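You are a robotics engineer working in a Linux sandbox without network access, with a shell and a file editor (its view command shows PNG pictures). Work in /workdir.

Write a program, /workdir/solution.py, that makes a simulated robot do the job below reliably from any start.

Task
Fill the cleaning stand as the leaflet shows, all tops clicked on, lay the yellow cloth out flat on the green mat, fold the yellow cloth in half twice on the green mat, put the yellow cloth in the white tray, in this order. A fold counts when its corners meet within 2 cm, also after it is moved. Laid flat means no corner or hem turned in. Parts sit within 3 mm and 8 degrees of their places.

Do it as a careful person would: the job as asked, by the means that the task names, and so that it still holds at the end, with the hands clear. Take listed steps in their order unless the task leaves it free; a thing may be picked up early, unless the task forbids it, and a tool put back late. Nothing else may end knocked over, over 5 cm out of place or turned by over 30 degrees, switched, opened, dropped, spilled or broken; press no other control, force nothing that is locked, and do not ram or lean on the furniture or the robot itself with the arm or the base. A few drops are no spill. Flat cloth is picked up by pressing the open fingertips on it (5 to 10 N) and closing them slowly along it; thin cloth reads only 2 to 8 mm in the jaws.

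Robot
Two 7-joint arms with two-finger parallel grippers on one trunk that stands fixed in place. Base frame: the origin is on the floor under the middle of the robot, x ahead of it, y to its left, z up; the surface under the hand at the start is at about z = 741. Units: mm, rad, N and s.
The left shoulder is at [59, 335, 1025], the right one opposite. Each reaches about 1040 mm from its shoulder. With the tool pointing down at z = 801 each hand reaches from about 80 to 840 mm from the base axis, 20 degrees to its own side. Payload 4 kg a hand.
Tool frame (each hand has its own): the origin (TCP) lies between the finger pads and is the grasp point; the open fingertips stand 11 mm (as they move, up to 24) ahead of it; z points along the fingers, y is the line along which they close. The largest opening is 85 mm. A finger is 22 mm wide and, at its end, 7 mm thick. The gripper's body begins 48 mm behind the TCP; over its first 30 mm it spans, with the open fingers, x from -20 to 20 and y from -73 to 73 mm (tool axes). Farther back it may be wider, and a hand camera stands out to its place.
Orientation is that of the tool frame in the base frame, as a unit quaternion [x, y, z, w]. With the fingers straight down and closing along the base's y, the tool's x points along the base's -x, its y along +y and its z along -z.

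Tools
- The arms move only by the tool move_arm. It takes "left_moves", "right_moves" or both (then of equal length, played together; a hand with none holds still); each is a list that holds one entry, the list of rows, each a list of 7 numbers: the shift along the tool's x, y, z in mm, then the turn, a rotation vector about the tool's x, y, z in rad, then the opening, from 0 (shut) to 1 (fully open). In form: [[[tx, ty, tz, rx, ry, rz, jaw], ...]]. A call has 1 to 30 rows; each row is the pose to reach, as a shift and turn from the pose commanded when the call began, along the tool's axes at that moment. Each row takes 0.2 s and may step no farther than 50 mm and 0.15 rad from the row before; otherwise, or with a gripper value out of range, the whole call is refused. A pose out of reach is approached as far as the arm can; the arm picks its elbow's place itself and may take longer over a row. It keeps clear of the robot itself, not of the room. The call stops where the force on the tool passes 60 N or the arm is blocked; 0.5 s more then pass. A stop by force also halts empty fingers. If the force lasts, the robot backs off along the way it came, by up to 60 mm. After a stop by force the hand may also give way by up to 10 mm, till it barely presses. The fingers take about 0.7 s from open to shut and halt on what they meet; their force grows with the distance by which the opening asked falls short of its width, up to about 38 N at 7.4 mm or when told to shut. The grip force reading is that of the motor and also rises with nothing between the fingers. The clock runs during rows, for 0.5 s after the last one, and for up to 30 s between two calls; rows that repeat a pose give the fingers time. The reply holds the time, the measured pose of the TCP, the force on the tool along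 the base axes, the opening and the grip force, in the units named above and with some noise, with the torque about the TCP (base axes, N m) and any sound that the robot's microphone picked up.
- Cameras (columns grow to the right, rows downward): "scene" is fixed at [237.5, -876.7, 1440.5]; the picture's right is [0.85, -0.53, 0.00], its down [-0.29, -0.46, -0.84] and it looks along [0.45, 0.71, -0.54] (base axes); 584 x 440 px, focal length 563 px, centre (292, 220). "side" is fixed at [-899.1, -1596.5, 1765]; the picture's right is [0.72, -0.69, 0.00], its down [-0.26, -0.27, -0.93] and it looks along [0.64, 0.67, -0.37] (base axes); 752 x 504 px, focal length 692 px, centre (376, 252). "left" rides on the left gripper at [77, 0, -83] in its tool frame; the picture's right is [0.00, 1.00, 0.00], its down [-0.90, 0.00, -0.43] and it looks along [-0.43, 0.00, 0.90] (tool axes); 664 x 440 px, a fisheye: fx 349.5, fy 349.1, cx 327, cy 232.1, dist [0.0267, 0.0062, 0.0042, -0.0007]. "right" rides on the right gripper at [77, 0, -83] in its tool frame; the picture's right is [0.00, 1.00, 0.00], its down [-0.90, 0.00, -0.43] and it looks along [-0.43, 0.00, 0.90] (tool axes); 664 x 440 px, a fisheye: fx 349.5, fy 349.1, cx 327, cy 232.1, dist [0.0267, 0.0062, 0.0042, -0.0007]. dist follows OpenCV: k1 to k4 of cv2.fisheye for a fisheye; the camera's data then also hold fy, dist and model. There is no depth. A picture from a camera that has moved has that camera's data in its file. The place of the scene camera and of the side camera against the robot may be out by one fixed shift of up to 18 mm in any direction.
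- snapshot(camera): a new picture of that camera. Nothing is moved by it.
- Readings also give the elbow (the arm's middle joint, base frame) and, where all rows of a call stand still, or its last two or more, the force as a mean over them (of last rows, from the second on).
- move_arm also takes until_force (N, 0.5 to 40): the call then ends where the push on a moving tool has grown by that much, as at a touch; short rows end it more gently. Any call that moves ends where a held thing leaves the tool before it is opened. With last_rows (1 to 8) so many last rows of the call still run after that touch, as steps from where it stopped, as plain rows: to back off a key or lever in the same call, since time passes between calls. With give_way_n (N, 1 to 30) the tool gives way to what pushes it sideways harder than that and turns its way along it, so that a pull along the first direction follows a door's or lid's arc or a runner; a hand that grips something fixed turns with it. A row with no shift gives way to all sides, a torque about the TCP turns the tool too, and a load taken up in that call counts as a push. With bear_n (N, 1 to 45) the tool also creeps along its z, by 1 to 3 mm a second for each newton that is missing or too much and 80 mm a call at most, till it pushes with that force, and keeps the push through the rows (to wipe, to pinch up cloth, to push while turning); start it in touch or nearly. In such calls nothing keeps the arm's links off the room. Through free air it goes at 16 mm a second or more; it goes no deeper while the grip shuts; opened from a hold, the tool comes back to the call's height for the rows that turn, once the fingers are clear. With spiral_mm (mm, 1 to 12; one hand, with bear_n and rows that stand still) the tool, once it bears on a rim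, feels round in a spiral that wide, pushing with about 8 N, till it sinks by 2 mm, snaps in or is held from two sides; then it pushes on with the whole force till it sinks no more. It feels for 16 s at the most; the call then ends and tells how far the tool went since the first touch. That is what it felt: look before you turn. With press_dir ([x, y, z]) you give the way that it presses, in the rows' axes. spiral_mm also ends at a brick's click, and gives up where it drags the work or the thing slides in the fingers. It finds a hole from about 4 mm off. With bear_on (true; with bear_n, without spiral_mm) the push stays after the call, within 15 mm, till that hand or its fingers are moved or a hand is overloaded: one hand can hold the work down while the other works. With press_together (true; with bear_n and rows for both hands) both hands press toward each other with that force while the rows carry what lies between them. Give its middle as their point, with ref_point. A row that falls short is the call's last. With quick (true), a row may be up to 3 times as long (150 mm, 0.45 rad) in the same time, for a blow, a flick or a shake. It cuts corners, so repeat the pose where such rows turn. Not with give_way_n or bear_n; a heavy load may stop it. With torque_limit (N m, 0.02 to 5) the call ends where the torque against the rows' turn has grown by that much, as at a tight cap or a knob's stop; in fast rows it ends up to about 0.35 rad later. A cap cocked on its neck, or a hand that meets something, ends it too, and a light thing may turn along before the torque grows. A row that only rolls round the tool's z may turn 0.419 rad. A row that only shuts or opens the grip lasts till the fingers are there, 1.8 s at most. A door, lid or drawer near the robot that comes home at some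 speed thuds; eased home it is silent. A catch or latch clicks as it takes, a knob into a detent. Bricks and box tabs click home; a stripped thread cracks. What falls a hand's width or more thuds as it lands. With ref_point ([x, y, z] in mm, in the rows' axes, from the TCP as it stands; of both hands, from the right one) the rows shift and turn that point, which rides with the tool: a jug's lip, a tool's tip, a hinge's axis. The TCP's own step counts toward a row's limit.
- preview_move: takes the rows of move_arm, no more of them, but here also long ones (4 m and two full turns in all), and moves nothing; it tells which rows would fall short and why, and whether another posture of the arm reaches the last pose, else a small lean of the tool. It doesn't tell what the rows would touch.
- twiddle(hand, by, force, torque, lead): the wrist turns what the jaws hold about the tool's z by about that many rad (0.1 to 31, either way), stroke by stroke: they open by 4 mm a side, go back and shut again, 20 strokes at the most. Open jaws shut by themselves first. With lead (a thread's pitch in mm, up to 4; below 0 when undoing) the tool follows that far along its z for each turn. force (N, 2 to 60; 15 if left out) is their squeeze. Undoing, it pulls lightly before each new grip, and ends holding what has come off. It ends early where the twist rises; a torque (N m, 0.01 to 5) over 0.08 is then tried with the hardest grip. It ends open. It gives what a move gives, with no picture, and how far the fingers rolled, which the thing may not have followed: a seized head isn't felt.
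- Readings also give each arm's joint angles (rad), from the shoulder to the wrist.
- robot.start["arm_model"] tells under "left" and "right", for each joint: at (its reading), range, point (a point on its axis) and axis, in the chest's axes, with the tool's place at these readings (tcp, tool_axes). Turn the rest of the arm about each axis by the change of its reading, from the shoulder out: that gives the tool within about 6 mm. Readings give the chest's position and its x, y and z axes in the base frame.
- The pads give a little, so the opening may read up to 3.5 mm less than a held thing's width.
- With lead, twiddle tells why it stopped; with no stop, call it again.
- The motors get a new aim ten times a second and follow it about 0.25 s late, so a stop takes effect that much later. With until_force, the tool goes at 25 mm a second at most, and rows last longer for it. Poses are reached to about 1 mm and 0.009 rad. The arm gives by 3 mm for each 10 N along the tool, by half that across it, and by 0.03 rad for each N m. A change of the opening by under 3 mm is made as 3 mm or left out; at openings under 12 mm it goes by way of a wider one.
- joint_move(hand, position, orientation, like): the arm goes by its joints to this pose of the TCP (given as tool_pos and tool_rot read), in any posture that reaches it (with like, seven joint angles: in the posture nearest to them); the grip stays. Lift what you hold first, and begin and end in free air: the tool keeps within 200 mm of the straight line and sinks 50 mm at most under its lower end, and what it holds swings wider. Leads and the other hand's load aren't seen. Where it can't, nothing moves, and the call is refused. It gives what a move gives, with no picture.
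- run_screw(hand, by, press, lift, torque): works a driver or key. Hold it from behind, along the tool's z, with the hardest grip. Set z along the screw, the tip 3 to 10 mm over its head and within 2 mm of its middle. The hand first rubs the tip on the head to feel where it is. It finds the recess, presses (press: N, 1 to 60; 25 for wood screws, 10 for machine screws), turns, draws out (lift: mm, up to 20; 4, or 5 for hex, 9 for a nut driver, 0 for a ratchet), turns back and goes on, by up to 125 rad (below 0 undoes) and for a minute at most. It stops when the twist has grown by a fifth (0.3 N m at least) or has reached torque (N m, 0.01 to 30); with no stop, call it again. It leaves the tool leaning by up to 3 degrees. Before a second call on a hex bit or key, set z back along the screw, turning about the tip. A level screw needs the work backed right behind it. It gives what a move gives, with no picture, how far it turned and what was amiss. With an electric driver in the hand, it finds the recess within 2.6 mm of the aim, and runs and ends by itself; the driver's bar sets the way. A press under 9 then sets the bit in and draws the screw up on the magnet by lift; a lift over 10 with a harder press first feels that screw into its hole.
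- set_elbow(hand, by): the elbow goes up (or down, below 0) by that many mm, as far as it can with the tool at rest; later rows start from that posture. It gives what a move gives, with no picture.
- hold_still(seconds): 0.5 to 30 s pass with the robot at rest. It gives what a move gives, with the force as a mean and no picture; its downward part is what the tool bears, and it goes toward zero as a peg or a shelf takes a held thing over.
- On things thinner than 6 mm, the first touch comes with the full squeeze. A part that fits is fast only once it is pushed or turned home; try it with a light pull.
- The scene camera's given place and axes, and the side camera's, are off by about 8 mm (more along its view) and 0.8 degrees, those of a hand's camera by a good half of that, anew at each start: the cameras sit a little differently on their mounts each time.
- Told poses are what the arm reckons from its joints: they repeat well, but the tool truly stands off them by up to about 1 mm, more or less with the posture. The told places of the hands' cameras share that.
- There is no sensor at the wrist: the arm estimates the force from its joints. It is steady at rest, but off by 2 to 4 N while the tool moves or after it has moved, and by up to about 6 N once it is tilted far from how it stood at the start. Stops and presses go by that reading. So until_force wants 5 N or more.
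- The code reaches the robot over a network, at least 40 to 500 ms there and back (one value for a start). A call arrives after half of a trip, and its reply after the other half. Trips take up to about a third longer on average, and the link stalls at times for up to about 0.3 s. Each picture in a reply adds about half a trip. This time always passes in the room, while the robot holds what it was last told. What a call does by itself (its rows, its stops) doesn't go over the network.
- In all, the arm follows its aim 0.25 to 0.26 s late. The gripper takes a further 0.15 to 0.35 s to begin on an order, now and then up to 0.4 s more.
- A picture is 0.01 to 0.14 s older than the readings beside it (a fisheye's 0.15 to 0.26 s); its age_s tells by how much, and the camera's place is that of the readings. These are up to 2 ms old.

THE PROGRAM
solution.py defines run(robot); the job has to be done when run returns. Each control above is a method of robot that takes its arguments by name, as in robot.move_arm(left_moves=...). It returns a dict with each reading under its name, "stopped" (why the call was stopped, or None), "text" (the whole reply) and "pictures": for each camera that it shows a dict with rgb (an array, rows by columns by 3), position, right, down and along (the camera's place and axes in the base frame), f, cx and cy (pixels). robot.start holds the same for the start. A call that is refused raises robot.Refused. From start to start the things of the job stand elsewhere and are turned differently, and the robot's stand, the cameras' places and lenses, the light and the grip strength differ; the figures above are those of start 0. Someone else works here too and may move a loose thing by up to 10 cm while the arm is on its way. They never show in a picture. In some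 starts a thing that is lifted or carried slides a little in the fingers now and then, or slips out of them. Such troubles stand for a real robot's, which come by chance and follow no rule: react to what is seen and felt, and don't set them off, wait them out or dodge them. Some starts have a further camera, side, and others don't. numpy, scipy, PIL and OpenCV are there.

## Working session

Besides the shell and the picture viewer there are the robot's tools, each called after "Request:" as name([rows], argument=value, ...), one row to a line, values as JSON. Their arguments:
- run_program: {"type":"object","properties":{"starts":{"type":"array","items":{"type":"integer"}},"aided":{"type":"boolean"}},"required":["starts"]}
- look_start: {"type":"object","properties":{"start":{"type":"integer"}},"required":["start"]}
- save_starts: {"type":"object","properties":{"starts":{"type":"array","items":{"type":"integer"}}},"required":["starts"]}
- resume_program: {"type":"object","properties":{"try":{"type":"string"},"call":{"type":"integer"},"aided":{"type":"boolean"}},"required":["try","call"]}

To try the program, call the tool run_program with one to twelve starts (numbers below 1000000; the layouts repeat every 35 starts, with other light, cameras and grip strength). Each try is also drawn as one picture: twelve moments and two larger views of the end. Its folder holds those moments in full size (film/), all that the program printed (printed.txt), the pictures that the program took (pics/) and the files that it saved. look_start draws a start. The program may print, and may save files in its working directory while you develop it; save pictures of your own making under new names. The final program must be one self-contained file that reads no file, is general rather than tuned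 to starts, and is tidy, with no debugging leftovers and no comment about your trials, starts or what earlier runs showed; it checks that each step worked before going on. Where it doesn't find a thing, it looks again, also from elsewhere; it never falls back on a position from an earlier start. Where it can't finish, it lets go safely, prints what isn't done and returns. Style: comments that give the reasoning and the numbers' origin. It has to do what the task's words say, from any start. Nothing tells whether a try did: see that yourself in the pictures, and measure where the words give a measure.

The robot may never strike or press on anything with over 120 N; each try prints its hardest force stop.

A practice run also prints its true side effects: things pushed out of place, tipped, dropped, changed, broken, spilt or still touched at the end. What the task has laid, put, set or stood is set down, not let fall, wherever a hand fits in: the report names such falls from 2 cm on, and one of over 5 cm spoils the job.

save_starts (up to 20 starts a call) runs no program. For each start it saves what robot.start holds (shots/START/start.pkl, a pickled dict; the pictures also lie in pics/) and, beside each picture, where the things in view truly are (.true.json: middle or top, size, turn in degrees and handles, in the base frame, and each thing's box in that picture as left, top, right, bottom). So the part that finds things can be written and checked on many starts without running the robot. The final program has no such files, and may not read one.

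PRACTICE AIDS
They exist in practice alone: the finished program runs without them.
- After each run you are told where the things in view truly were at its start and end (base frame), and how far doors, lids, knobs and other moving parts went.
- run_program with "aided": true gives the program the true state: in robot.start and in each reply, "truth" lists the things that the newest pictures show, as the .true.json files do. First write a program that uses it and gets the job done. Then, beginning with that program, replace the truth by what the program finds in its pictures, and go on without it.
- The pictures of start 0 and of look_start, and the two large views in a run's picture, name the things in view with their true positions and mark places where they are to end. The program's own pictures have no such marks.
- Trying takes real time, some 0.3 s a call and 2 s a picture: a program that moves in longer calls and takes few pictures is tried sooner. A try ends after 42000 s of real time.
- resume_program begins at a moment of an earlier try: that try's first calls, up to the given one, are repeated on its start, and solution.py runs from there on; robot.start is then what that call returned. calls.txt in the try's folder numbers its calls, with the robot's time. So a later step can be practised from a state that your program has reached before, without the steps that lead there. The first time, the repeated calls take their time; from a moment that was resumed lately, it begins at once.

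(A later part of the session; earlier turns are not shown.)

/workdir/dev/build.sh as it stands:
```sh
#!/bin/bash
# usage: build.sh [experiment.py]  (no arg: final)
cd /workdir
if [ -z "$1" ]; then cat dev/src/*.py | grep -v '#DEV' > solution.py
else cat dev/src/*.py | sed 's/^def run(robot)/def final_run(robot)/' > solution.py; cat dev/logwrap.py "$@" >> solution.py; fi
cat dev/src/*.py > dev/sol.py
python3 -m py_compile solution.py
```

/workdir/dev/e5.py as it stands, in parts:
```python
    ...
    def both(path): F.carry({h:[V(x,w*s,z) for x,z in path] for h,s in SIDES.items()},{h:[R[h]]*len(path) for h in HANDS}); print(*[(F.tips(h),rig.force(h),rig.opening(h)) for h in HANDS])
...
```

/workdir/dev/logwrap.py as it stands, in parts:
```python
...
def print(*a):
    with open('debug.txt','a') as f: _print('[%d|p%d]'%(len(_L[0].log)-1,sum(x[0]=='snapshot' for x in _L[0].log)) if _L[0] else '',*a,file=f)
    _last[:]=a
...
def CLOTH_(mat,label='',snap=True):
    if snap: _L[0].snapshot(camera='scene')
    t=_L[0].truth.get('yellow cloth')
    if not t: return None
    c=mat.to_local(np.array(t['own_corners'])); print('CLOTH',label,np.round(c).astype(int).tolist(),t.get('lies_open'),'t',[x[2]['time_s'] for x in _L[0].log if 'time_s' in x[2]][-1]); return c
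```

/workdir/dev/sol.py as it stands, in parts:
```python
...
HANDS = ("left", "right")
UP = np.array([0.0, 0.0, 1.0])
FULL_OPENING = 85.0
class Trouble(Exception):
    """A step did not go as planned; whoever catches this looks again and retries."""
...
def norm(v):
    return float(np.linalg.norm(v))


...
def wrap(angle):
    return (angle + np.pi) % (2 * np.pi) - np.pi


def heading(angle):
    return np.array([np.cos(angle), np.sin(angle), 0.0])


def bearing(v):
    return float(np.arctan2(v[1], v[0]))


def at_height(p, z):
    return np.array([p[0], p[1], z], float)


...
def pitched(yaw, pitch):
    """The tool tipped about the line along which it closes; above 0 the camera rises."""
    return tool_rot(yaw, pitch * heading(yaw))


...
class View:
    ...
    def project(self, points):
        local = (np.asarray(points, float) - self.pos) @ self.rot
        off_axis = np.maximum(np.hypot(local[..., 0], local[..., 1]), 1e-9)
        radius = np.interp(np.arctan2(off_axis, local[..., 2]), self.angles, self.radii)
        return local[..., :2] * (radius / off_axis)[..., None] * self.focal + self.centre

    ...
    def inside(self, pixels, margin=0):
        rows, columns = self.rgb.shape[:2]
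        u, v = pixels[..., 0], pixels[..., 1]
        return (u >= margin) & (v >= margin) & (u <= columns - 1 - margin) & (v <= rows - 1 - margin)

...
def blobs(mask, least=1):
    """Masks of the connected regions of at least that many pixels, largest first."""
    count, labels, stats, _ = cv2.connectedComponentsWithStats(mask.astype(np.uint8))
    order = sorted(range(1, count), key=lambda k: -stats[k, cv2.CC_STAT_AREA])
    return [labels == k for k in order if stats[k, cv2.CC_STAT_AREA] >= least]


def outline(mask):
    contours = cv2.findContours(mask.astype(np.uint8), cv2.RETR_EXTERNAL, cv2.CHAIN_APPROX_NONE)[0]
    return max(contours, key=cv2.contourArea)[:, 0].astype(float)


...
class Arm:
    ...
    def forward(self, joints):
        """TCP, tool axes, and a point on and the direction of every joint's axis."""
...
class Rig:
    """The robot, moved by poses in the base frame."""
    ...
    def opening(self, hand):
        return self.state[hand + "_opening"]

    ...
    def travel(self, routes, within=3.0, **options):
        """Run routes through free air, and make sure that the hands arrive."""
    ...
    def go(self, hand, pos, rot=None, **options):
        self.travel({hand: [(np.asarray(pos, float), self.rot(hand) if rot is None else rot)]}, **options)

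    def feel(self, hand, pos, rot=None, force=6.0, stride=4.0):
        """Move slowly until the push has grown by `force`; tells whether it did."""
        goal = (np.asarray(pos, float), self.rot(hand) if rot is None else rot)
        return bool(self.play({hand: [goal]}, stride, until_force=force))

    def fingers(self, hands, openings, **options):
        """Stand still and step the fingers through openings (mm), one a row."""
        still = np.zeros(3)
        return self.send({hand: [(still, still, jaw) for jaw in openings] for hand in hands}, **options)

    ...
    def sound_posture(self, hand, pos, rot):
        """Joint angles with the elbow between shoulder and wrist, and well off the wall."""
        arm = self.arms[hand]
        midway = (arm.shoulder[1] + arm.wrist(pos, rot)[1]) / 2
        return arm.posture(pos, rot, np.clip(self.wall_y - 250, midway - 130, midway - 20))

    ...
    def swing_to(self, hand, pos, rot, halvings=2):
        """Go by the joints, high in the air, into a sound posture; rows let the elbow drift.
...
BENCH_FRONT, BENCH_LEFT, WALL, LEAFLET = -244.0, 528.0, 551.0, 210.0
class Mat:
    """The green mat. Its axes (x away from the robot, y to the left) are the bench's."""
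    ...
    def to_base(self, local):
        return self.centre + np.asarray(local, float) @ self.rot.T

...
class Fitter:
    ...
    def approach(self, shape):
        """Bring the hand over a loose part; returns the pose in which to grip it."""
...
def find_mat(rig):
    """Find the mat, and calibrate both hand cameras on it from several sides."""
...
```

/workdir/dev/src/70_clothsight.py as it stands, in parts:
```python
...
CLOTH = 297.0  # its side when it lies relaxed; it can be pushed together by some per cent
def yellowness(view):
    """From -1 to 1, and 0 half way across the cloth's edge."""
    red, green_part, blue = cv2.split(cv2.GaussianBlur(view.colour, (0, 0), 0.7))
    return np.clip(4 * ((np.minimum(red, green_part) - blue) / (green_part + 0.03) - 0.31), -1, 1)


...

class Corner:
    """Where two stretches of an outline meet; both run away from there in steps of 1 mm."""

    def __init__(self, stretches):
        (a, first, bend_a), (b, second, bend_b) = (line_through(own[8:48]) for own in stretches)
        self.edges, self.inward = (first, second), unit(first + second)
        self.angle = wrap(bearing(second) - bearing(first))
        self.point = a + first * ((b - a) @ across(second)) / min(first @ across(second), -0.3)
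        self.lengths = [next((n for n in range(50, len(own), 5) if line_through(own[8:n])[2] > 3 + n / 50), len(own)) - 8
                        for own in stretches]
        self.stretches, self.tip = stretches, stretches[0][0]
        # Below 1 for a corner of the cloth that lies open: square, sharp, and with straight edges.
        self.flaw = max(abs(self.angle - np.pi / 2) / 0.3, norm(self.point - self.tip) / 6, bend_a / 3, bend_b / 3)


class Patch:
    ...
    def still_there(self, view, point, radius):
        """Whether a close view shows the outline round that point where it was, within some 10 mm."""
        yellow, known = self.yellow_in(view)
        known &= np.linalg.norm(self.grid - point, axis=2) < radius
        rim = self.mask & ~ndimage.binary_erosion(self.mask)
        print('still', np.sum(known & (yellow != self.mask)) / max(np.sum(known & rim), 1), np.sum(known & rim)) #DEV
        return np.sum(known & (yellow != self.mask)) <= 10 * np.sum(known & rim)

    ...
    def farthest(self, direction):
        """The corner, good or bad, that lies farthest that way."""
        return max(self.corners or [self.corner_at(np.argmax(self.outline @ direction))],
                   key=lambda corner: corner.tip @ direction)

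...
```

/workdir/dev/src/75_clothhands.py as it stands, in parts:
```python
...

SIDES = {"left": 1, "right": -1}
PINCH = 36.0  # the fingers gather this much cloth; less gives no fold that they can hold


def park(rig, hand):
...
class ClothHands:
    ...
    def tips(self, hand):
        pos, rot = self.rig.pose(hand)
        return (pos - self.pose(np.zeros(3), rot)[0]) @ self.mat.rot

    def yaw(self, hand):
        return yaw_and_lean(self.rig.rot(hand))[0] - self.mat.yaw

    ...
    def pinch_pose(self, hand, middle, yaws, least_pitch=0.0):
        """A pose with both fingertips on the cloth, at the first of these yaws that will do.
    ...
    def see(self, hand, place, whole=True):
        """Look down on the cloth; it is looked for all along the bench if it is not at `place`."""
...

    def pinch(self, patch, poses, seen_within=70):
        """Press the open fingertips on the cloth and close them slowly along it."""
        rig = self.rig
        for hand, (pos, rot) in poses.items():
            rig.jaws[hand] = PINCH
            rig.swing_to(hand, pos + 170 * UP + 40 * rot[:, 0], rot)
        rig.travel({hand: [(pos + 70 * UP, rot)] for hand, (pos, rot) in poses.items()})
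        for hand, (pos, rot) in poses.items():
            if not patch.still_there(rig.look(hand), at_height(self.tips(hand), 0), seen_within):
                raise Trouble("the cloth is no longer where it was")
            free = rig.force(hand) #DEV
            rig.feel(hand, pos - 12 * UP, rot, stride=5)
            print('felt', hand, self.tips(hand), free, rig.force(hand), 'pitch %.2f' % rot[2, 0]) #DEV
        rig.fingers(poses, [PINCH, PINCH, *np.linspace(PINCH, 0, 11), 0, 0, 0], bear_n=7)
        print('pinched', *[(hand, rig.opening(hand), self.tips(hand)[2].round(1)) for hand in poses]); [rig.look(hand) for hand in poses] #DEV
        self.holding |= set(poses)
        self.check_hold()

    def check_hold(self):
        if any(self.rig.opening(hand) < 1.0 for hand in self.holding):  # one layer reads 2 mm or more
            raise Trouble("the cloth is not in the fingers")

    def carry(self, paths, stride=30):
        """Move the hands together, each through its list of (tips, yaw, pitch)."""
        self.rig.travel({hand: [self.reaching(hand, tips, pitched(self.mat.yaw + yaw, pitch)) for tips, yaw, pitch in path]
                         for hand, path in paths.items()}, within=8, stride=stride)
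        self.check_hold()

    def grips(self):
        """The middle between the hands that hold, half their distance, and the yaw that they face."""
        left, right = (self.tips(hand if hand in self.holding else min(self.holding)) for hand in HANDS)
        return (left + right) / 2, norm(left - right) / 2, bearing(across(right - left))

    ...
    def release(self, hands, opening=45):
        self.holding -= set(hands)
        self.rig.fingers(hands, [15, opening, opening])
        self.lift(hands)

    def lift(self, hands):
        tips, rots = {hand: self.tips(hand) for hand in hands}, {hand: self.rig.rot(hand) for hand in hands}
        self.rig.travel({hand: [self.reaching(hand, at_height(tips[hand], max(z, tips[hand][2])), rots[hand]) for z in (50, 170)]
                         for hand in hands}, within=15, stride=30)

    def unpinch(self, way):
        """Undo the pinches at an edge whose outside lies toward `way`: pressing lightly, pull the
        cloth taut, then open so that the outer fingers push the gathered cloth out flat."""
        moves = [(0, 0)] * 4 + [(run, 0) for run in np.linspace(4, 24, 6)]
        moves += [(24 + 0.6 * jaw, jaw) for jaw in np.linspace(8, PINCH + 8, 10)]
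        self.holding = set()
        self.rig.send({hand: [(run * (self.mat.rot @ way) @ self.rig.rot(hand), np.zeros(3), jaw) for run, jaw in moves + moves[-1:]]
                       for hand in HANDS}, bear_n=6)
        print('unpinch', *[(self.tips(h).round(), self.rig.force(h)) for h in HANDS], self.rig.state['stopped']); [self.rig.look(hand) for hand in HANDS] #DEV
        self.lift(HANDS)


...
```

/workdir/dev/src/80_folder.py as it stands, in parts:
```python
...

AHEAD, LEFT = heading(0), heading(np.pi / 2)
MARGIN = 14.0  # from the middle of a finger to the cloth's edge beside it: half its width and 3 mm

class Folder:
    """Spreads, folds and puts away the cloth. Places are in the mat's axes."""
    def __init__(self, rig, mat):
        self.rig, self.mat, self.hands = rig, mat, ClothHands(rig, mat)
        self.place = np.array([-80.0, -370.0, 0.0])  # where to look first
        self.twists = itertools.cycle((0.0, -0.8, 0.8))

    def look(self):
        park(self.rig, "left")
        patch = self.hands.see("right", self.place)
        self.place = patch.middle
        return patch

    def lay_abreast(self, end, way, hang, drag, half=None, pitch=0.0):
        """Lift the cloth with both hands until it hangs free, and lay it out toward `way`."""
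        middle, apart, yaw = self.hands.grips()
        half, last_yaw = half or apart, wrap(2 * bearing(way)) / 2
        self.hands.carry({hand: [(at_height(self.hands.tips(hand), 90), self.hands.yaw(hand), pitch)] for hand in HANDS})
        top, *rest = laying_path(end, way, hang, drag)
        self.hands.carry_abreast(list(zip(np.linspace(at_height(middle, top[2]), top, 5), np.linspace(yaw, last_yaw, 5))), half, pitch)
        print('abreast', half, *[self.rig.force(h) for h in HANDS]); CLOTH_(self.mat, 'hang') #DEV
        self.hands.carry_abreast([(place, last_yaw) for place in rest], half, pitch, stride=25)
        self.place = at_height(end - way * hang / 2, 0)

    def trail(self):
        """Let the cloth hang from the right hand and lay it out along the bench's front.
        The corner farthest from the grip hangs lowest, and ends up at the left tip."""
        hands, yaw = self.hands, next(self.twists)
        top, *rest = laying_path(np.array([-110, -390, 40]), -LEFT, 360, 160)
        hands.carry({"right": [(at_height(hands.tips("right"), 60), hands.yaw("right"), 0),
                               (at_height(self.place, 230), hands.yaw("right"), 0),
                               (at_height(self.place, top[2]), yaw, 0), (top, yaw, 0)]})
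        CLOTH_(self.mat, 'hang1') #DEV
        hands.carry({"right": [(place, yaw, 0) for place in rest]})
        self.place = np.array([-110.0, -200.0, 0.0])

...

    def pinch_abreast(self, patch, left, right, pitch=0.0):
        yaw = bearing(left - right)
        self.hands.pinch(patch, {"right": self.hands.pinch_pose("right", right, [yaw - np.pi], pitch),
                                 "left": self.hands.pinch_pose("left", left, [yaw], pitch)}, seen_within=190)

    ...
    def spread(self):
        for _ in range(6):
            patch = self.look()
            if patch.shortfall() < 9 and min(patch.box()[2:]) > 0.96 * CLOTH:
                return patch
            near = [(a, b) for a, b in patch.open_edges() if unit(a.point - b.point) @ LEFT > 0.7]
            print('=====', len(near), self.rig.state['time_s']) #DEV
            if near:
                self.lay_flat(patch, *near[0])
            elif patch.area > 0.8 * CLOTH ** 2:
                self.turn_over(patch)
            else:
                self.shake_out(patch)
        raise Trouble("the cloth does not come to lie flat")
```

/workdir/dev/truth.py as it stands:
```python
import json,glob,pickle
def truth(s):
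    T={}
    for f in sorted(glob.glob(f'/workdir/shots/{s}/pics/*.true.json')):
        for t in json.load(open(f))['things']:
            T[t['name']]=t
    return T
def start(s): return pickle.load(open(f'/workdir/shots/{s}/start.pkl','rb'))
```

View /workdir/view/a.png

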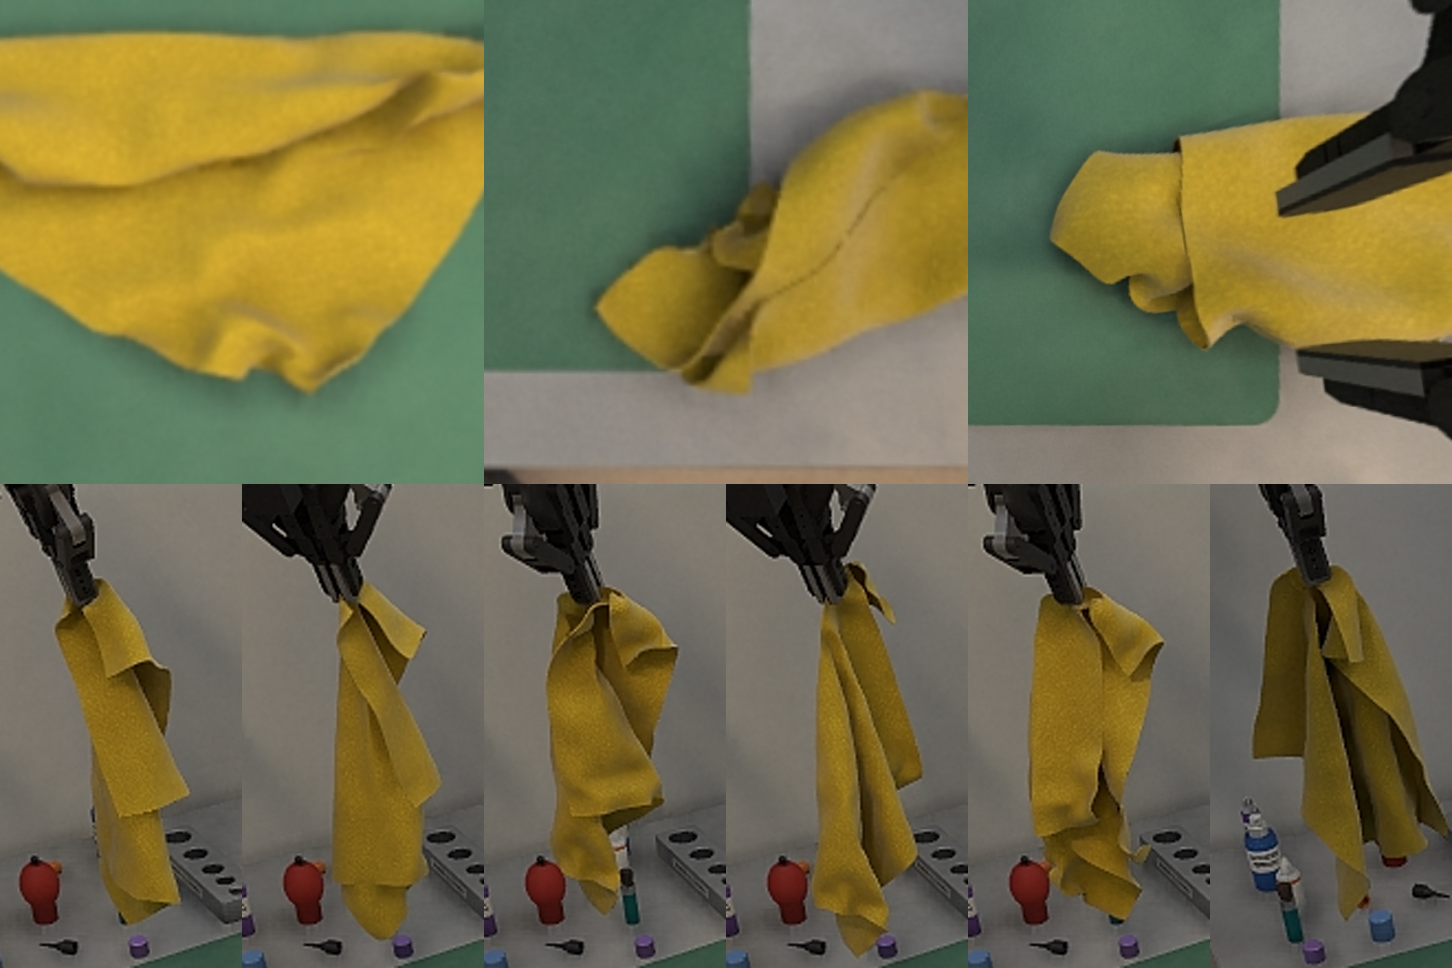

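```bash
cd /workdir
python3 - <<'P'
p='/workdir/dev/src/70_clothsight.py'; s=open(p).read()
s=s.replace('''class Corner:''','''def hanging_shape(views, mat, top):
    """The points under `top` (mat's axes) that every view shows yellow."""
    points = at_height(top, 0) + np.mgrid[-130:131:3, -130:131:3, 40:int(top[2]) - 130:2].reshape(3, -1).T
    for view in views:
        pixels = np.rint(view.project(mat.to_base(points))).astype(int)
        seen = view.inside(pixels)
        cloth = blobs(yellowness(view) > 0, 500)[:1]
        points = points[seen][cloth[0][pixels[seen, 1], pixels[seen, 0]]] if cloth else points[:0]
    if len(points) < 100:
        raise Trouble("the cloth does not hang from the hand")
    return points


class Corner:''')
open(p,'w').write(s)

p='/workdir/dev/src/75_clothhands.py'; s=open(p).read()
s=s.replace("PINCH = 36.0","PINCH = 50.0").replace("*np.linspace(PINCH, 0, 11)","*np.linspace(PINCH, 0, 15)").replace("np.linspace(8, PINCH + 8, 10)","np.linspace(8, PINCH + 8, 13)")
a=s.index("    def pinch(self"); b=s.index("    def check_hold")
s=s[:a]+'''    def approach(self, patch, poses, seen_within=70):
        """Bring open hands over their poses, and see that the cloth has not been moved meanwhile."""
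        rig = self.rig
        for hand, (pos, rot) in poses.items():
            rig.jaws[hand] = PINCH
            rig.swing_to(hand, pos + 170 * UP + 40 * rot[:, 0], rot)
        rig.travel({hand: [(pos + 70 * UP, rot)] for hand, (pos, rot) in poses.items()})
        if not all(patch.still_there(rig.look(hand), at_height(self.tips(hand), 0), seen_within) for hand in poses):
            raise Trouble("the cloth is no longer where it was")

    def pinch(self, patch, poses, seen_within=70):
        """Press the open fingertips on the cloth and close them slowly along it."""
        rig = self.rig
        self.approach(patch, poses, seen_within)
        for hand, (pos, rot) in poses.items():
            rig.feel(hand, pos - 12 * UP, rot, stride=5)
            print('felt', hand, self.tips(hand), 'pitch %.2f' % rot[2, 0]) #DEV
        rig.fingers(poses, [PINCH, PINCH, *np.linspace(PINCH, 0, 15), 0, 0, 0], bear_n=7)
        print('pinched', *[(hand, rig.opening(hand), self.tips(hand)[2].round(1)) for hand in poses]); [rig.look(hand) for hand in poses] #DEV
        self.holding |= set(poses)
        self.check_hold()

    def shut_on(self, hand):
        """Close the fingers without pressing on anything; tells whether they caught cloth."""
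        jaw = self.rig.jaws[hand]
        self.rig.fingers([hand], [*np.linspace(jaw, 0, 8), 0, 0, 0])
        print('shut', hand, self.tips(hand), self.rig.opening(hand)); self.rig.look(hand) #DEV
        if self.rig.opening(hand) > THINNEST:
            self.holding.add(hand)
        else:
            self.rig.fingers([hand], [jaw])
        return hand in self.holding

    def take_lowest_corner(self):
        """The left hand takes what hangs lowest from the right one: that can only be a corner.
        It comes from the side with its camera underneath, which then looks level."""
        rig, top = self.rig, self.tips("right")
        rot = pitched(self.mat.yaw + np.pi / 2, -1.1)
        rig.jaws["left"] = FULL_OPENING
        rig.swing_to("left", self.mat.to_base(at_height(top, 210) + 210 * LEFT), rot)
        height = hanging_shape([rig.look("left")], self.mat, top)
        height = height[np.abs(height[:, 1] - top[1]) < 4, 2].min(initial=300)
        views = []
        for x, y in ((-110, 150), (90, 150), (0, 130)):
            rig.go("left", self.mat.to_base(at_height(top, max(height, 60) + 35) + [x, y, 0]), within=10)
            views.append(rig.look("left"))
        shape = hanging_shape(views, self.mat, top)
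        tip = shape[np.argmin(shape[:, 2])]
        grip = at_height(shape[np.linalg.norm(shape - tip, axis=1) < 25].mean(axis=0), tip[2] + 20)
        print('lowest', top.round(), height, tip, grip); CLOTH_(self.mat, 'hanging') #DEV
        pos = self.mat.to_base(grip) - 3 * rot[:, 2]
        rig.jaws["left"] = 70
        rig.travel({"left": [(pos + 90 * self.mat.rot @ LEFT, rot), (pos, rot)]}, stride=15)
        if not self.shut_on("left"):
            raise Trouble("the fingers missed the hanging corner")

'''+s[b:]
s=s.replace("< 1.0 for hand in self.holding):  # one layer reads 2 mm or more","< THINNEST for hand in self.holding):")
s=s.replace('''SIDES = {"left": 1, "right": -1}
''','''SIDES = {"left": 1, "right": -1}
AHEAD, LEFT = heading(0), heading(np.pi / 2)
THINNEST = 0.5  # each layer between the pads reads a good 1 mm
''')
open(p,'w').write(s)

p='/workdir/dev/src/80_folder.py'; s=open(p).read()
s=s.replace("AHEAD, LEFT = heading(0), heading(np.pi / 2)\n","")
a=s.index("    def trail(self"); b=s.index("    def pinch_abreast")
s=s[:a]+'''    def pluck(self, patch):
        """Take hold of a heap near its rim. A pinch pressed through several layers leaves a
        pucker that does not fall out, so the fingers first try for a pleat that stands up."""
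        hands, poses = self.hands, []
        for angle in (2.0, 0.8, -0.4, 3.2, -1.6):
            rim = patch.outline[np.argmax(patch.outline @ heading(angle))]
            inward = patch.inward(rim)
            yaws = sorted(wrap(bearing(inward) + np.array([0, np.pi])), key=lambda yaw: abs(yaw + 0.3))
            poses.append(hands.pinch_pose("right", rim + 30 * inward, yaws))
        for pos, rot in poses[:3]:
            hands.approach(patch, {"right": (pos, rot)}, 0)
            self.rig.go("right", pos + 12 * UP, rot, stride=12)
            self.rig.look("right") #DEV
            if hands.shut_on("right"):
                return
            hands.lift(["right"])
        hands.pinch(patch, {"right": poses[0]}, 0)

    def shake_out(self, patch):
        """From a heap: get a corner, find the next one along its edge, and lay the cloth out by both."""
        hands = self.hands
        self.pluck(patch)
        hands.carry({"right": [(at_height(hands.tips("right"), 70), hands.yaw("right"), 0),
                               (at_height(patch.middle, 300), hands.yaw("right"), 0),
                               (np.array([-130, -150, 470]), -np.pi / 2, 0)]})
        hands.take_lowest_corner()
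        # The hands swing round the middle of the taut line between them until it is level.
        middle, half, _ = hands.grips()
        hands.carry({hand: [(middle + side * (half - 5) * (np.sin(angle) * LEFT - np.cos(angle) * UP), side * np.pi / 2,
                             -1.1 * np.cos(angle) * (hand == "left")) for angle in np.linspace(0.3, np.pi / 2, 5)]
                     for hand, side in SIDES.items()})
        self.lay_abreast(np.array([30, -40, 45]), AHEAD, 235, 100, half)
        hands.release(["right"])
        held = hands.tips("left")
        patch = hands.see("right", self.place - 60 * LEFT, whole=False)
        corner = patch.farthest(-AHEAD)
        print('next', corner.point, corner.flaw, corner.lengths, norm(corner.point - held)) #DEV
        inward, along = corner.edges
        grip = corner.point + MARGIN * along + (8 + PINCH / 2) * inward
        hands.pinch(patch, {"right": hands.pinch_pose("right", grip, bearing(-along) + np.array([0, 0.3, 0.6, 0.9]))})
        self.lay_abreast(np.array([40, -15, 45]), AHEAD, 255, 75, CLOTH / 2 - 22)
        hands.release(HANDS)

'''+s[b:]
s=s.replace("at_height(self.hands.tips(hand), 90)","at_height(self.hands.tips(hand), max(90, middle[2]))")
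s=s.replace("        self.twists = itertools.cycle((0.0, -0.8, 0.8))\n","").replace("for _ in range(6):\n            patch = self.look()","for _ in range(2):\n            patch = self.look()")
open(p,'w').write(s)
P
cat > dev/e8.py <<'P'

def main(robot):
    rig=Rig(robot); mat=find_mat(rig); F=Folder(rig,mat)
    try: F.spread()
    except Trouble as t:
        if 'come to lie' not in str(t): raise
        F.look()
    print('flat',rig.state['time_s'])
P
dev/build.sh dev/e8.py; cd dev; python3 - <<'P'
from t_cal import *
from truth import *
class R: pass
for s in (0,24,25,34):
    r=R(); r.start=start(s); rig=Rig(r); m=truth(s)['green mat']; mat=Mat(*m['top'],np.radians(m['yaw']+90),400); rig.wall_y=min(mat.to_base([x, WALL, 0])[1] for x in (-450, -150))
    rot=pitched(mat.yaw+np.pi/2,-1.1); top=np.array([-130,-150,0.])
    for d in ((0,210,210),(-110,150,100),(90,150,280),(0,-60,100)):
        p=mat.to_base(top+d); j=rig.sound_posture('left',p,rot); f=rig.arms['left'].forward(j)
        print(s,d,j,'err %.0f'%norm(f[0]-p),f[2][3].round(),f[2][5].round(),round(rig.wall_y))
print(rig.arms['left'].limits.T)
P
```

```text
0 (0, 210, 210) [ 0.06  0.65  0.18  1.96 -1.28  1.32 -0.54] err 0 [ 314.  319. 1360.] [ 474.  353. 1091.] 569
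0 (-110, 150, 100) [ 0.12  0.87  0.03  2.33 -1.65  1.12  0.07] err 0 [ 381.  297. 1295.] [361. 299. 981.] 569
0 (90, 150, 280) [ 0.17  0.66  0.14  1.6  -1.27  1.33 -0.93] err 0 [ 315.  292. 1358.] [ 560.  289. 1161.] 569
0 (0, -60, 100) [ 0.43  0.97 -0.18  1.77 -1.78  0.82 -0.41] err 0 [ 376.  189. 1265.] [459.  84. 981.] 569
24 (0, 210, 210) [ 0.41  0.74  0.38  1.8  -1.48  1.37 -0.67] err 0 [ 324.  221. 1334.] [ 517.  255. 1088.] 471
24 (-110, 150, 100) [ 0.36  0.89  0.01  2.13 -1.79  1.07 -0.14] err 0 [ 368.  221. 1290.] [404. 203. 978.] 471
24 (90, 150, 280) [ 0.39  0.78  0.26  1.36 -1.38  1.31 -1.08] err 0 [ 337.  221. 1322.] [ 603.  189. 1158.] 471
24 (0, -60, 100) [ 0.55  1.08 -0.2   1.42 -1.63  0.71 -0.71] err 0 [ 378.  141. 1224.] [499. -14. 978.] 471
25 (0, 210, 210) [ 0.06  0.74  0.24  1.7  -1.33  1.37 -0.72] err 0 [ 345.  319. 1334.] [ 546.  377. 1099.] 569
25 (-110, 150, 100) [ 0.11  0.86  0.08  2.09 -1.61  1.14 -0.22] err 0 [ 379.  301. 1298.] [440. 309. 989.] 569
25 (90, 150, 280) [ 0.09  0.8   0.15  1.26 -1.27  1.36 -1.13] err 0 [ 362.  308. 1317.] [ 640.  323. 1169.] 569
25 (0, -60, 100) [ 0.38  1.04 -0.06  1.46 -1.61  0.87 -0.74] err 0 [ 398.  201. 1239.] [565. 108. 989.] 569
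34 (0, 210, 210) [-0.1   0.58  0.21  2.11 -1.24  1.33 -0.44] err 0 [ 290.  360. 1376.] [ 417.  424. 1095.] 611
34 (-110, 150, 100) [ 0.03  0.89  0.18  2.49 -1.65  1.25  0.24] err 0 [ 387.  325. 1290.] [313. 355. 986.] 611
34 (90, 150, 280) [ 0.01  0.56  0.15  1.77 -1.26  1.33 -0.85] err 0 [ 285.  334. 1380.] [ 512.  372. 1165.] 611
34 (0, -60, 100) [ 0.34  0.91 -0.13  1.95 -1.92  0.89 -0.26] err 0 [ 374.  225. 1285.] [441. 155. 985.] 611
[[-3.05 -2.2  -3.05  0.03 -3.05 -2.04 -3.05]
 [ 3.05  2.2   3.05  2.53  3.05  2.04  3.05]]
```

```bash
cd /workdir && sed -i 's|(np.array(\[-130, -150, 470\]), -np.pi / 2, 0)|(at_height(self.mat.to_local([530, -130, 0]), 470), -np.pi / 2, 0)|' dev/src/80_folder.py && dev/build.sh dev/e8.py
```

```text
(no output)
```

Request:
run_program(starts=[0,3,10,24,25], aided=true)

```text
start 0: the program ran to its end; ended at 350 s after 140 calls; force stops 0; side effects: none; picture: runs/021_start0/film.png
truly, at the start (base frame, mm): screen spray bottle middle [447.0, 433.0, 783.0], turned -11.0 degrees; dust blower bulb middle [584.0, 410.0, 780.0], turned -148.0 degrees; glue remover bottle middle [454.0, 357.0, 773.0], turned -65.0 degrees; swab tube middle [455.0, 510.0, 776.0], turned -33.0 degrees; lens brush middle [438.0, 301.0, 774.0], turned -79.0 degrees; spray cap middle [518.0, 258.0, 752.0], turned 13.0 degrees; blower nozzle middle [590.0, 303.0, 747.0], turned -52.0 degrees; dropper cap middle [519.0, 337.0, 748.0], turned -89.0 degrees; swab cap middle [444.0, 252.0, 748.0], turned 75.0 degrees; yellow cloth middle [495.0, -374.0, 758.0], its own corners [[580.0, -338.0, 740.0], [553.0, -418.0, 740.0], [424.0, -395.0, 740.0], [416.0, -272.0, 740.0]], 29% lying open; green mat top [586.0, 11.0, 741.0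], turned -93.0 degrees; tray top [771.0, -354.0, 743.0], turned -55.0 degrees; cleaning stand middle [675.0, 336.0, 754.0], turned -93.0 degrees
truly, at the end (base frame, mm): screen spray bottle middle [447.0, 433.0, 783.0], turned -11.0 degrees; dust blower bulb middle [584.0, 410.0, 780.0], turned -148.0 degrees; glue remover bottle middle [454.0, 357.0, 773.0], turned -65.0 degrees; swab tube middle [455.0, 510.0, 776.0], turned -33.0 degrees; lens brush middle [438.0, 301.0, 774.0], turned -79.0 degrees; spray cap middle [518.0, 258.0, 752.0], turned 13.0 degrees; blower nozzle middle [590.0, 303.0, 747.0], turned -52.0 degrees; dropper cap middle [519.0, 337.0, 748.0], turned -89.0 degrees; swab cap middle [444.0, 252.0, 748.0], turned 75.0 degrees; yellow cloth middle [544.0, 7.0, 743.0], its own corners [[681.0, -140.0, 742.0], [690.0, 150.0, 746.0], [420.0, 153.0, 742.0], [390.0, -134.0, 742.0]], 93% lying open; green mat top [586.0, 11.0, 741.0], turned -93.0 degrees; tray top [771.0, -354.0, 743.0], turned -55.0 degrees
truly, parts that move: teal mailer left inner wall turns from 90 (shut) to 0 (open) degrees: 0 at the start, 0 to 0 on the way, 0 at the end; teal mailer left wall top turns from 90 (shut) to 0 (open) degrees: 0 at the start, 0 to 0 on the way, 0 at the end; teal mailer left front ear turns from 90 (shut) to 0 (open) degrees: -0 at the start, -0 to -0 on the way, -0 at the end; teal mailer left outer wall turns from 90 (shut) to 0 (open) degrees: 0 at the start, 0 to 0 on the way, 0 at the end
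real 532 s; flat 349.7

start 3: the program ran to its end; ended at 205 s after 82 calls; force stops 0; side effects: cl cloth is still touched; picture: runs/021_start3/film.png
truly, at the start (base frame, mm): screen spray bottle middle [626.0, 523.0, 776.0], turned -57.0 degrees; dust blower bulb middle [513.0, 400.0, 772.0], turned -139.0 degrees; glue remover bottle middle [613.0, 465.0, 766.0], turned -98.0 degrees; swab tube middle [442.0, 405.0, 769.0], turned -31.0 degrees; lens brush middle [594.0, 351.0, 766.0], turned -121.0 degrees; spray cap middle [433.0, 309.0, 745.0], turned 65.0 degrees; blower nozzle middle [508.0, 323.0, 740.0], turned 141.0 degrees; dropper cap middle [546.0, 504.0, 740.0], turned -163.0 degrees; swab cap middle [587.0, 278.0, 741.0], turned 51.0 degrees; yellow cloth middle [577.0, -286.0, 751.0], its own corners [[658.0, -273.0, 733.0], [633.0, -355.0, 739.0], [512.0, -277.0, 733.0], [597.0, -187.0, 733.0]], 26% lying open; green mat top [669.0, 61.0, 734.0], turned -85.0 degrees; tray top [875.0, -299.0, 736.0], turned -96.0 degrees; cleaning stand middle [708.0, 397.0, 747.0], turned -85.0 degrees
truly, at the end (base frame, mm): screen spray bottle middle [626.0, 523.0, 776.0], turned -57.0 degrees; dust blower bulb middle [513.0, 400.0, 772.0], turned -139.0 degrees; glue remover bottle middle [613.0, 465.0, 766.0], turned -98.0 degrees; swab tube middle [442.0, 405.0, 769.0], turned -31.0 degrees; lens brush middle [594.0, 351.0, 766.0], turned -121.0 degrees; spray cap middle [433.0, 309.0, 745.0], turned 65.0 degrees; blower nozzle middle [508.0, 323.0, 740.0], turned 141.0 degrees; swab cap middle [587.0, 278.0, 741.0], turned 51.0 degrees; yellow cloth middle [531.0, -164.0, 1066.0], its own corners [[536.0, -149.0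, 983.0], [503.0, -224.0, 896.0], [563.0, -131.0, 991.0], [538.0, -103.0, 1189.0]], 15% lying open; green mat top [669.0, 61.0, 734.0], turned -85.0 degrees; tray top [875.0, -299.0, 736.0], turned -96.0 degrees; white tray middle [875.0, -299.0, 744.0], turned -96.0 degrees; teal mailer left inner wall middle [664.0, -554.0, 733.0], turned to 0.0 degrees (shut 90.0, open 0.0)
truly, parts that move: teal mailer left front ear turns from 90 (shut) to 0 (open) degrees: -0 at the start, -0 to -0 on the way, -0 at the end; teal mailer left inner wall turns from 90 (shut) to 0 (open) degrees: 0 at the start, 0 to 0 on the way, 0 at the end; teal mailer left wall top turns from 90 (shut) to 0 (open) degrees: 0 at the start, 0 to 0 on the way, 0 at the end; teal mailer left outer wall turns from 90 (shut) to 0 (open) degrees: 0 at the start, 0 to 0 on the way, 0 at the end
er
    raise Trouble("the fingers missed the hanging corner")
<run_path>.Trouble: the fingers missed the hanging corner

real 277 s;

start 10: the program ran to its end; ended at 304 s after 118 calls; force stops 0; side effects: none; picture: runs/021_start10/film.png
truly, at the start (base frame, mm): screen spray bottle middle [511.0, 361.0, 781.0], turned 135.0 degrees; dust blower bulb middle [583.0, 409.0, 778.0], turned -88.0 degrees; glue remover bottle middle [489.0, 486.0, 771.0], turned 162.0 degrees; swab tube middle [544.0, 481.0, 774.0], turned 134.0 degrees; lens brush middle [514.0, 305.0, 772.0], turned -55.0 degrees; spray cap middle [397.0, 448.0, 750.0], turned -100.0 degrees; blower nozzle middle [437.0, 238.0, 745.0], turned -7.0 degrees; dropper cap middle [592.0, 330.0, 746.0], turned -55.0 degrees; swab cap middle [528.0, 243.0, 746.0], turned 121.0 degrees; yellow cloth middle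 [512.0, -416.0, 757.0], its own corners [[579.0, -343.0, 738.0], [606.0, -436.0, 738.0], [458.0, -468.0, 738.0], [502.0, -327.0, 738.0]], 25% lying open; green mat top [598.0, -8.0, 739.0], turned -90.0 degrees; tray top [843.0, -336.0, 741.0], turned -80.0 degrees; cleaning stand middle [671.0, 321.0, 752.0], turned -90.0 degrees
truly, at the end (base frame, mm): screen spray bottle middle [511.0, 361.0, 781.0], turned 135.0 degrees; dust blower bulb middle [583.0, 409.0, 778.0], turned -88.0 degrees; glue remover bottle middle [489.0, 486.0, 771.0], turned 162.0 degrees; swab tube middle [544.0, 481.0, 774.0], turned 134.0 degrees; lens brush middle [514.0, 305.0, 772.0], turned -55.0 degrees; spray cap middle [397.0, 448.0, 750.0], turned -100.0 degrees; blower nozzle middle [437.0, 238.0, 745.0], turned -7.0 degrees; dropper cap middle [592.0, 330.0, 746.0], turned -55.0 degrees; swab cap middle [528.0, 243.0, 746.0], turned 121.0 degrees; yellow cloth middle [549.0, -27.0, 744.0], its own corners [[597.0, -172.0, 743.0], [642.0, 114.0, 744.0], [472.0, 105.0, 740.0], [402.0, -152.0, 740.0]], 75% lying open; green mat top [598.0, -8.0, 739.0], turned -90.0 degrees; tray top [843.0, -336.0, 741.0], turned -80.0 degrees; cleaning stand middle [671.0, 321.0, 752.0], turned -90.0 degrees; leaflet middle [926.0, 77.0, 870.0], turned -91.0 degrees
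truly, parts that move: teal mailer left inner wall turns from 90 (shut) to 0 (open) degrees: 0 at the start, 0 to 0 on the way, 0 at the end; teal mailer left wall top turns from 90 (shut) to 0 (open) degrees: 0 at the start, 0 to 0 on the way, 0 at the end; teal mailer left front ear turns from 90 (shut) to 0 (open) degrees: -0 at the start, -0 to -0 on the way, -0 at the end; teal mailer left outer wall turns from 90 (shut) to 0 (open) degrees: 0 at the start, 0 to 0 on the way, 0 at the end; teal mailer left back ear turns from 90 (shut) to 0 (open) degrees: 0 at the start, 0 to 0 on the way, 0 at the end; teal mailer left lid wing turns from 90 (shut) to 0 (open) degrees: 0 at the start, 0 to 0 on the way, 0 at the end
_path>.Trouble: stopped in row 5 (right hand): the held thing left the tool; the commanded pose is now the measured one

real 465 s;

start 24: the program ran to its end; ended at 529 s after 170 calls; force stops 0; side effects: none; picture: runs/021_start24/film.png
truly, at the start (base frame, mm): screen spray bottle middle [530.0, 151.0, 780.0], turned 128.0 degrees; dust blower bulb middle [614.0, 171.0, 777.0], turned 180.0 degrees; glue remover bottle middle [645.0, 286.0, 770.0], turned 166.0 degrees; swab tube middle [469.0, 323.0, 773.0], turned -176.0 degrees; lens brush middle [596.0, 236.0, 771.0], turned -65.0 degrees; spray cap middle [544.0, 293.0, 749.0], turned 157.0 degrees; blower nozzle middle [575.0, 373.0, 744.0], turned -50.0 degrees; dropper cap middle [492.0, 240.0, 745.0], turned -107.0 degrees; swab cap middle [495.0, 368.0, 745.0], turned 27.0 degrees; yellow cloth middle [502.0, -446.0, 753.0], its own corners [[588.0, -444.0, 737.0], [538.0, -512.0, 737.0], [429.0, -439.0, 737.0], [463.0, -324.0, 737.0]], 30% lying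 open; green mat top [624.0, -89.0, 738.0], turned -94.0 degrees; tray top [759.0, -468.0, 740.0], turned -88.0 degrees; cleaning stand middle [718.0, 235.0, 751.0], turned -94.0 degrees
truly, at the end (base frame, mm): screen spray bottle middle [530.0, 151.0, 780.0], turned 128.0 degrees; dust blower bulb middle [614.0, 171.0, 777.0], turned 180.0 degrees; glue remover bottle middle [645.0, 286.0, 770.0], turned 166.0 degrees; swab tube middle [469.0, 323.0, 773.0], turned -176.0 degrees; lens brush middle [596.0, 236.0, 771.0], turned -65.0 degrees; spray cap middle [544.0, 293.0, 749.0], turned 157.0 degrees; blower nozzle middle [575.0, 373.0, 744.0], turned -50.0 degrees; dropper cap middle [492.0, 240.0, 745.0], turned -107.0 degrees; swab cap middle [495.0, 368.0, 745.0], turned 27.0 degrees; yellow cloth middle [665.0, -96.0, 753.0], its own corners [[692.0, -272.0, 739.0], [626.0, -82.0, 741.0], [682.0, 54.0, 739.0], [699.0, 0.0, 796.0]], 30% lying open; green mat top [624.0, -89.0, 738.0], turned -94.0 degrees; tray top [759.0, -468.0, 740.0], turned -88.0 degrees
truly, parts that move: teal mailer left inner wall turns from 90 (shut) to 0 (open) degrees: 0 at the start, 0 to 0 on the way, 0 at the end; teal mailer left wall top turns from 90 (shut) to 0 (open) degrees: 0 at the start, 0 to 0 on the way, 0 at the end; teal mailer left front ear turns from 90 (shut) to 0 (open) degrees: -0 at the start, -0 to -0 on the way, -0 at the end; teal mailer left outer wall turns from 90 (shut) to 0 (open) degrees: 0 at the start, 0 to 0 on the way, 0 at the end
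real 1137 s; flat 527.9

start 25: the program ran to its end; ended at 294 s after 109 calls; force stops 0; side effects: none; picture: runs/021_start25/film.png
truly, at the start (base frame, mm): screen spray bottle middle [577.0, 452.0, 791.0], turned -69.0 degrees; dust blower bulb middle [643.0, 503.0, 787.0], turned 159.0 degrees; glue remover bottle middle [581.0, 504.0, 781.0], turned -66.0 degrees; swab tube middle [596.0, 287.0, 784.0], turned 99.0 degrees; lens brush middle [640.0, 390.0, 781.0], turned -78.0 degrees; spray cap middle [508.0, 492.0, 760.0], turned 171.0 degrees; blower nozzle middle [546.0, 401.0, 755.0], turned -166.0 degrees; dropper cap middle [543.0, 294.0, 755.0], turned 41.0 degrees; swab cap middle [674.0, 428.0, 756.0], turned -74.0 degrees; yellow cloth middle [638.0, -362.0, 766.0], its own corners [[722.0, -338.0, 748.0], [688.0, -415.0, 749.0], [544.0, -385.0, 754.0], [566.0, -260.0, 748.0]], 27% lying open; green mat top [699.0, 51.0, 749.0], turned -86.0 degrees; tray top [1023.0, -204.0, 751.0], turned -110.0 degrees; cleaning stand middle [746.0, 385.0, 762.0], turned -86.0 degrees
truly, at the end (base frame, mm): screen spray bottle middle [577.0, 452.0, 791.0], turned -69.0 degrees; dust blower bulb middle [643.0, 503.0, 787.0], turned 159.0 degrees; glue remover bottle middle [581.0, 504.0, 781.0], turned -66.0 degrees; swab tube middle [596.0, 287.0, 784.0], turned 99.0 degrees; lens brush middle [640.0, 390.0, 781.0], turned -78.0 degrees; spray cap middle [508.0, 492.0, 760.0], turned 171.0 degrees; blower nozzle middle [546.0, 401.0, 755.0], turned -166.0 degrees; dropper cap middle [543.0, 294.0, 755.0], turned 41.0 degrees; swab cap middle [674.0, 428.0, 756.0], turned -74.0 degrees; yellow cloth middle [711.0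, 57.0, 754.0], its own corners [[748.0, -104.0, 750.0], [671.0, 172.0, 753.0], [704.0, 227.0, 750.0], [557.0, -28.0, 750.0]], 56% lying open; green mat top [699.0, 51.0, 749.0], turned -86.0 degrees; tray top [1023.0, -204.0, 751.0], turned -110.0 degrees
truly, parts that move: teal mailer left front ear turns from 90 (shut) to 0 (open) degrees: -0 at the start, -0 to -0 on the way, -0 at the end; teal mailer left inner wall turns from 90 (shut) to 0 (open) degrees: 0 at the start, 0 to 0 on the way, 0 at the end; teal mailer left wall top turns from 90 (shut) to 0 (open) degrees: 0 at the start, 0 to 0 on the way, 0 at the end; teal mailer left outer wall turns from 90 (shut) to 0 (open) degrees: 0 at the start, 0 to 0 on the way, 0 at the end
, line 1624, in pinch_pose
    raise Trouble("the cloth is out of reach")
<run_path>.Trouble: the cloth is out of reach

real 503 s;
```

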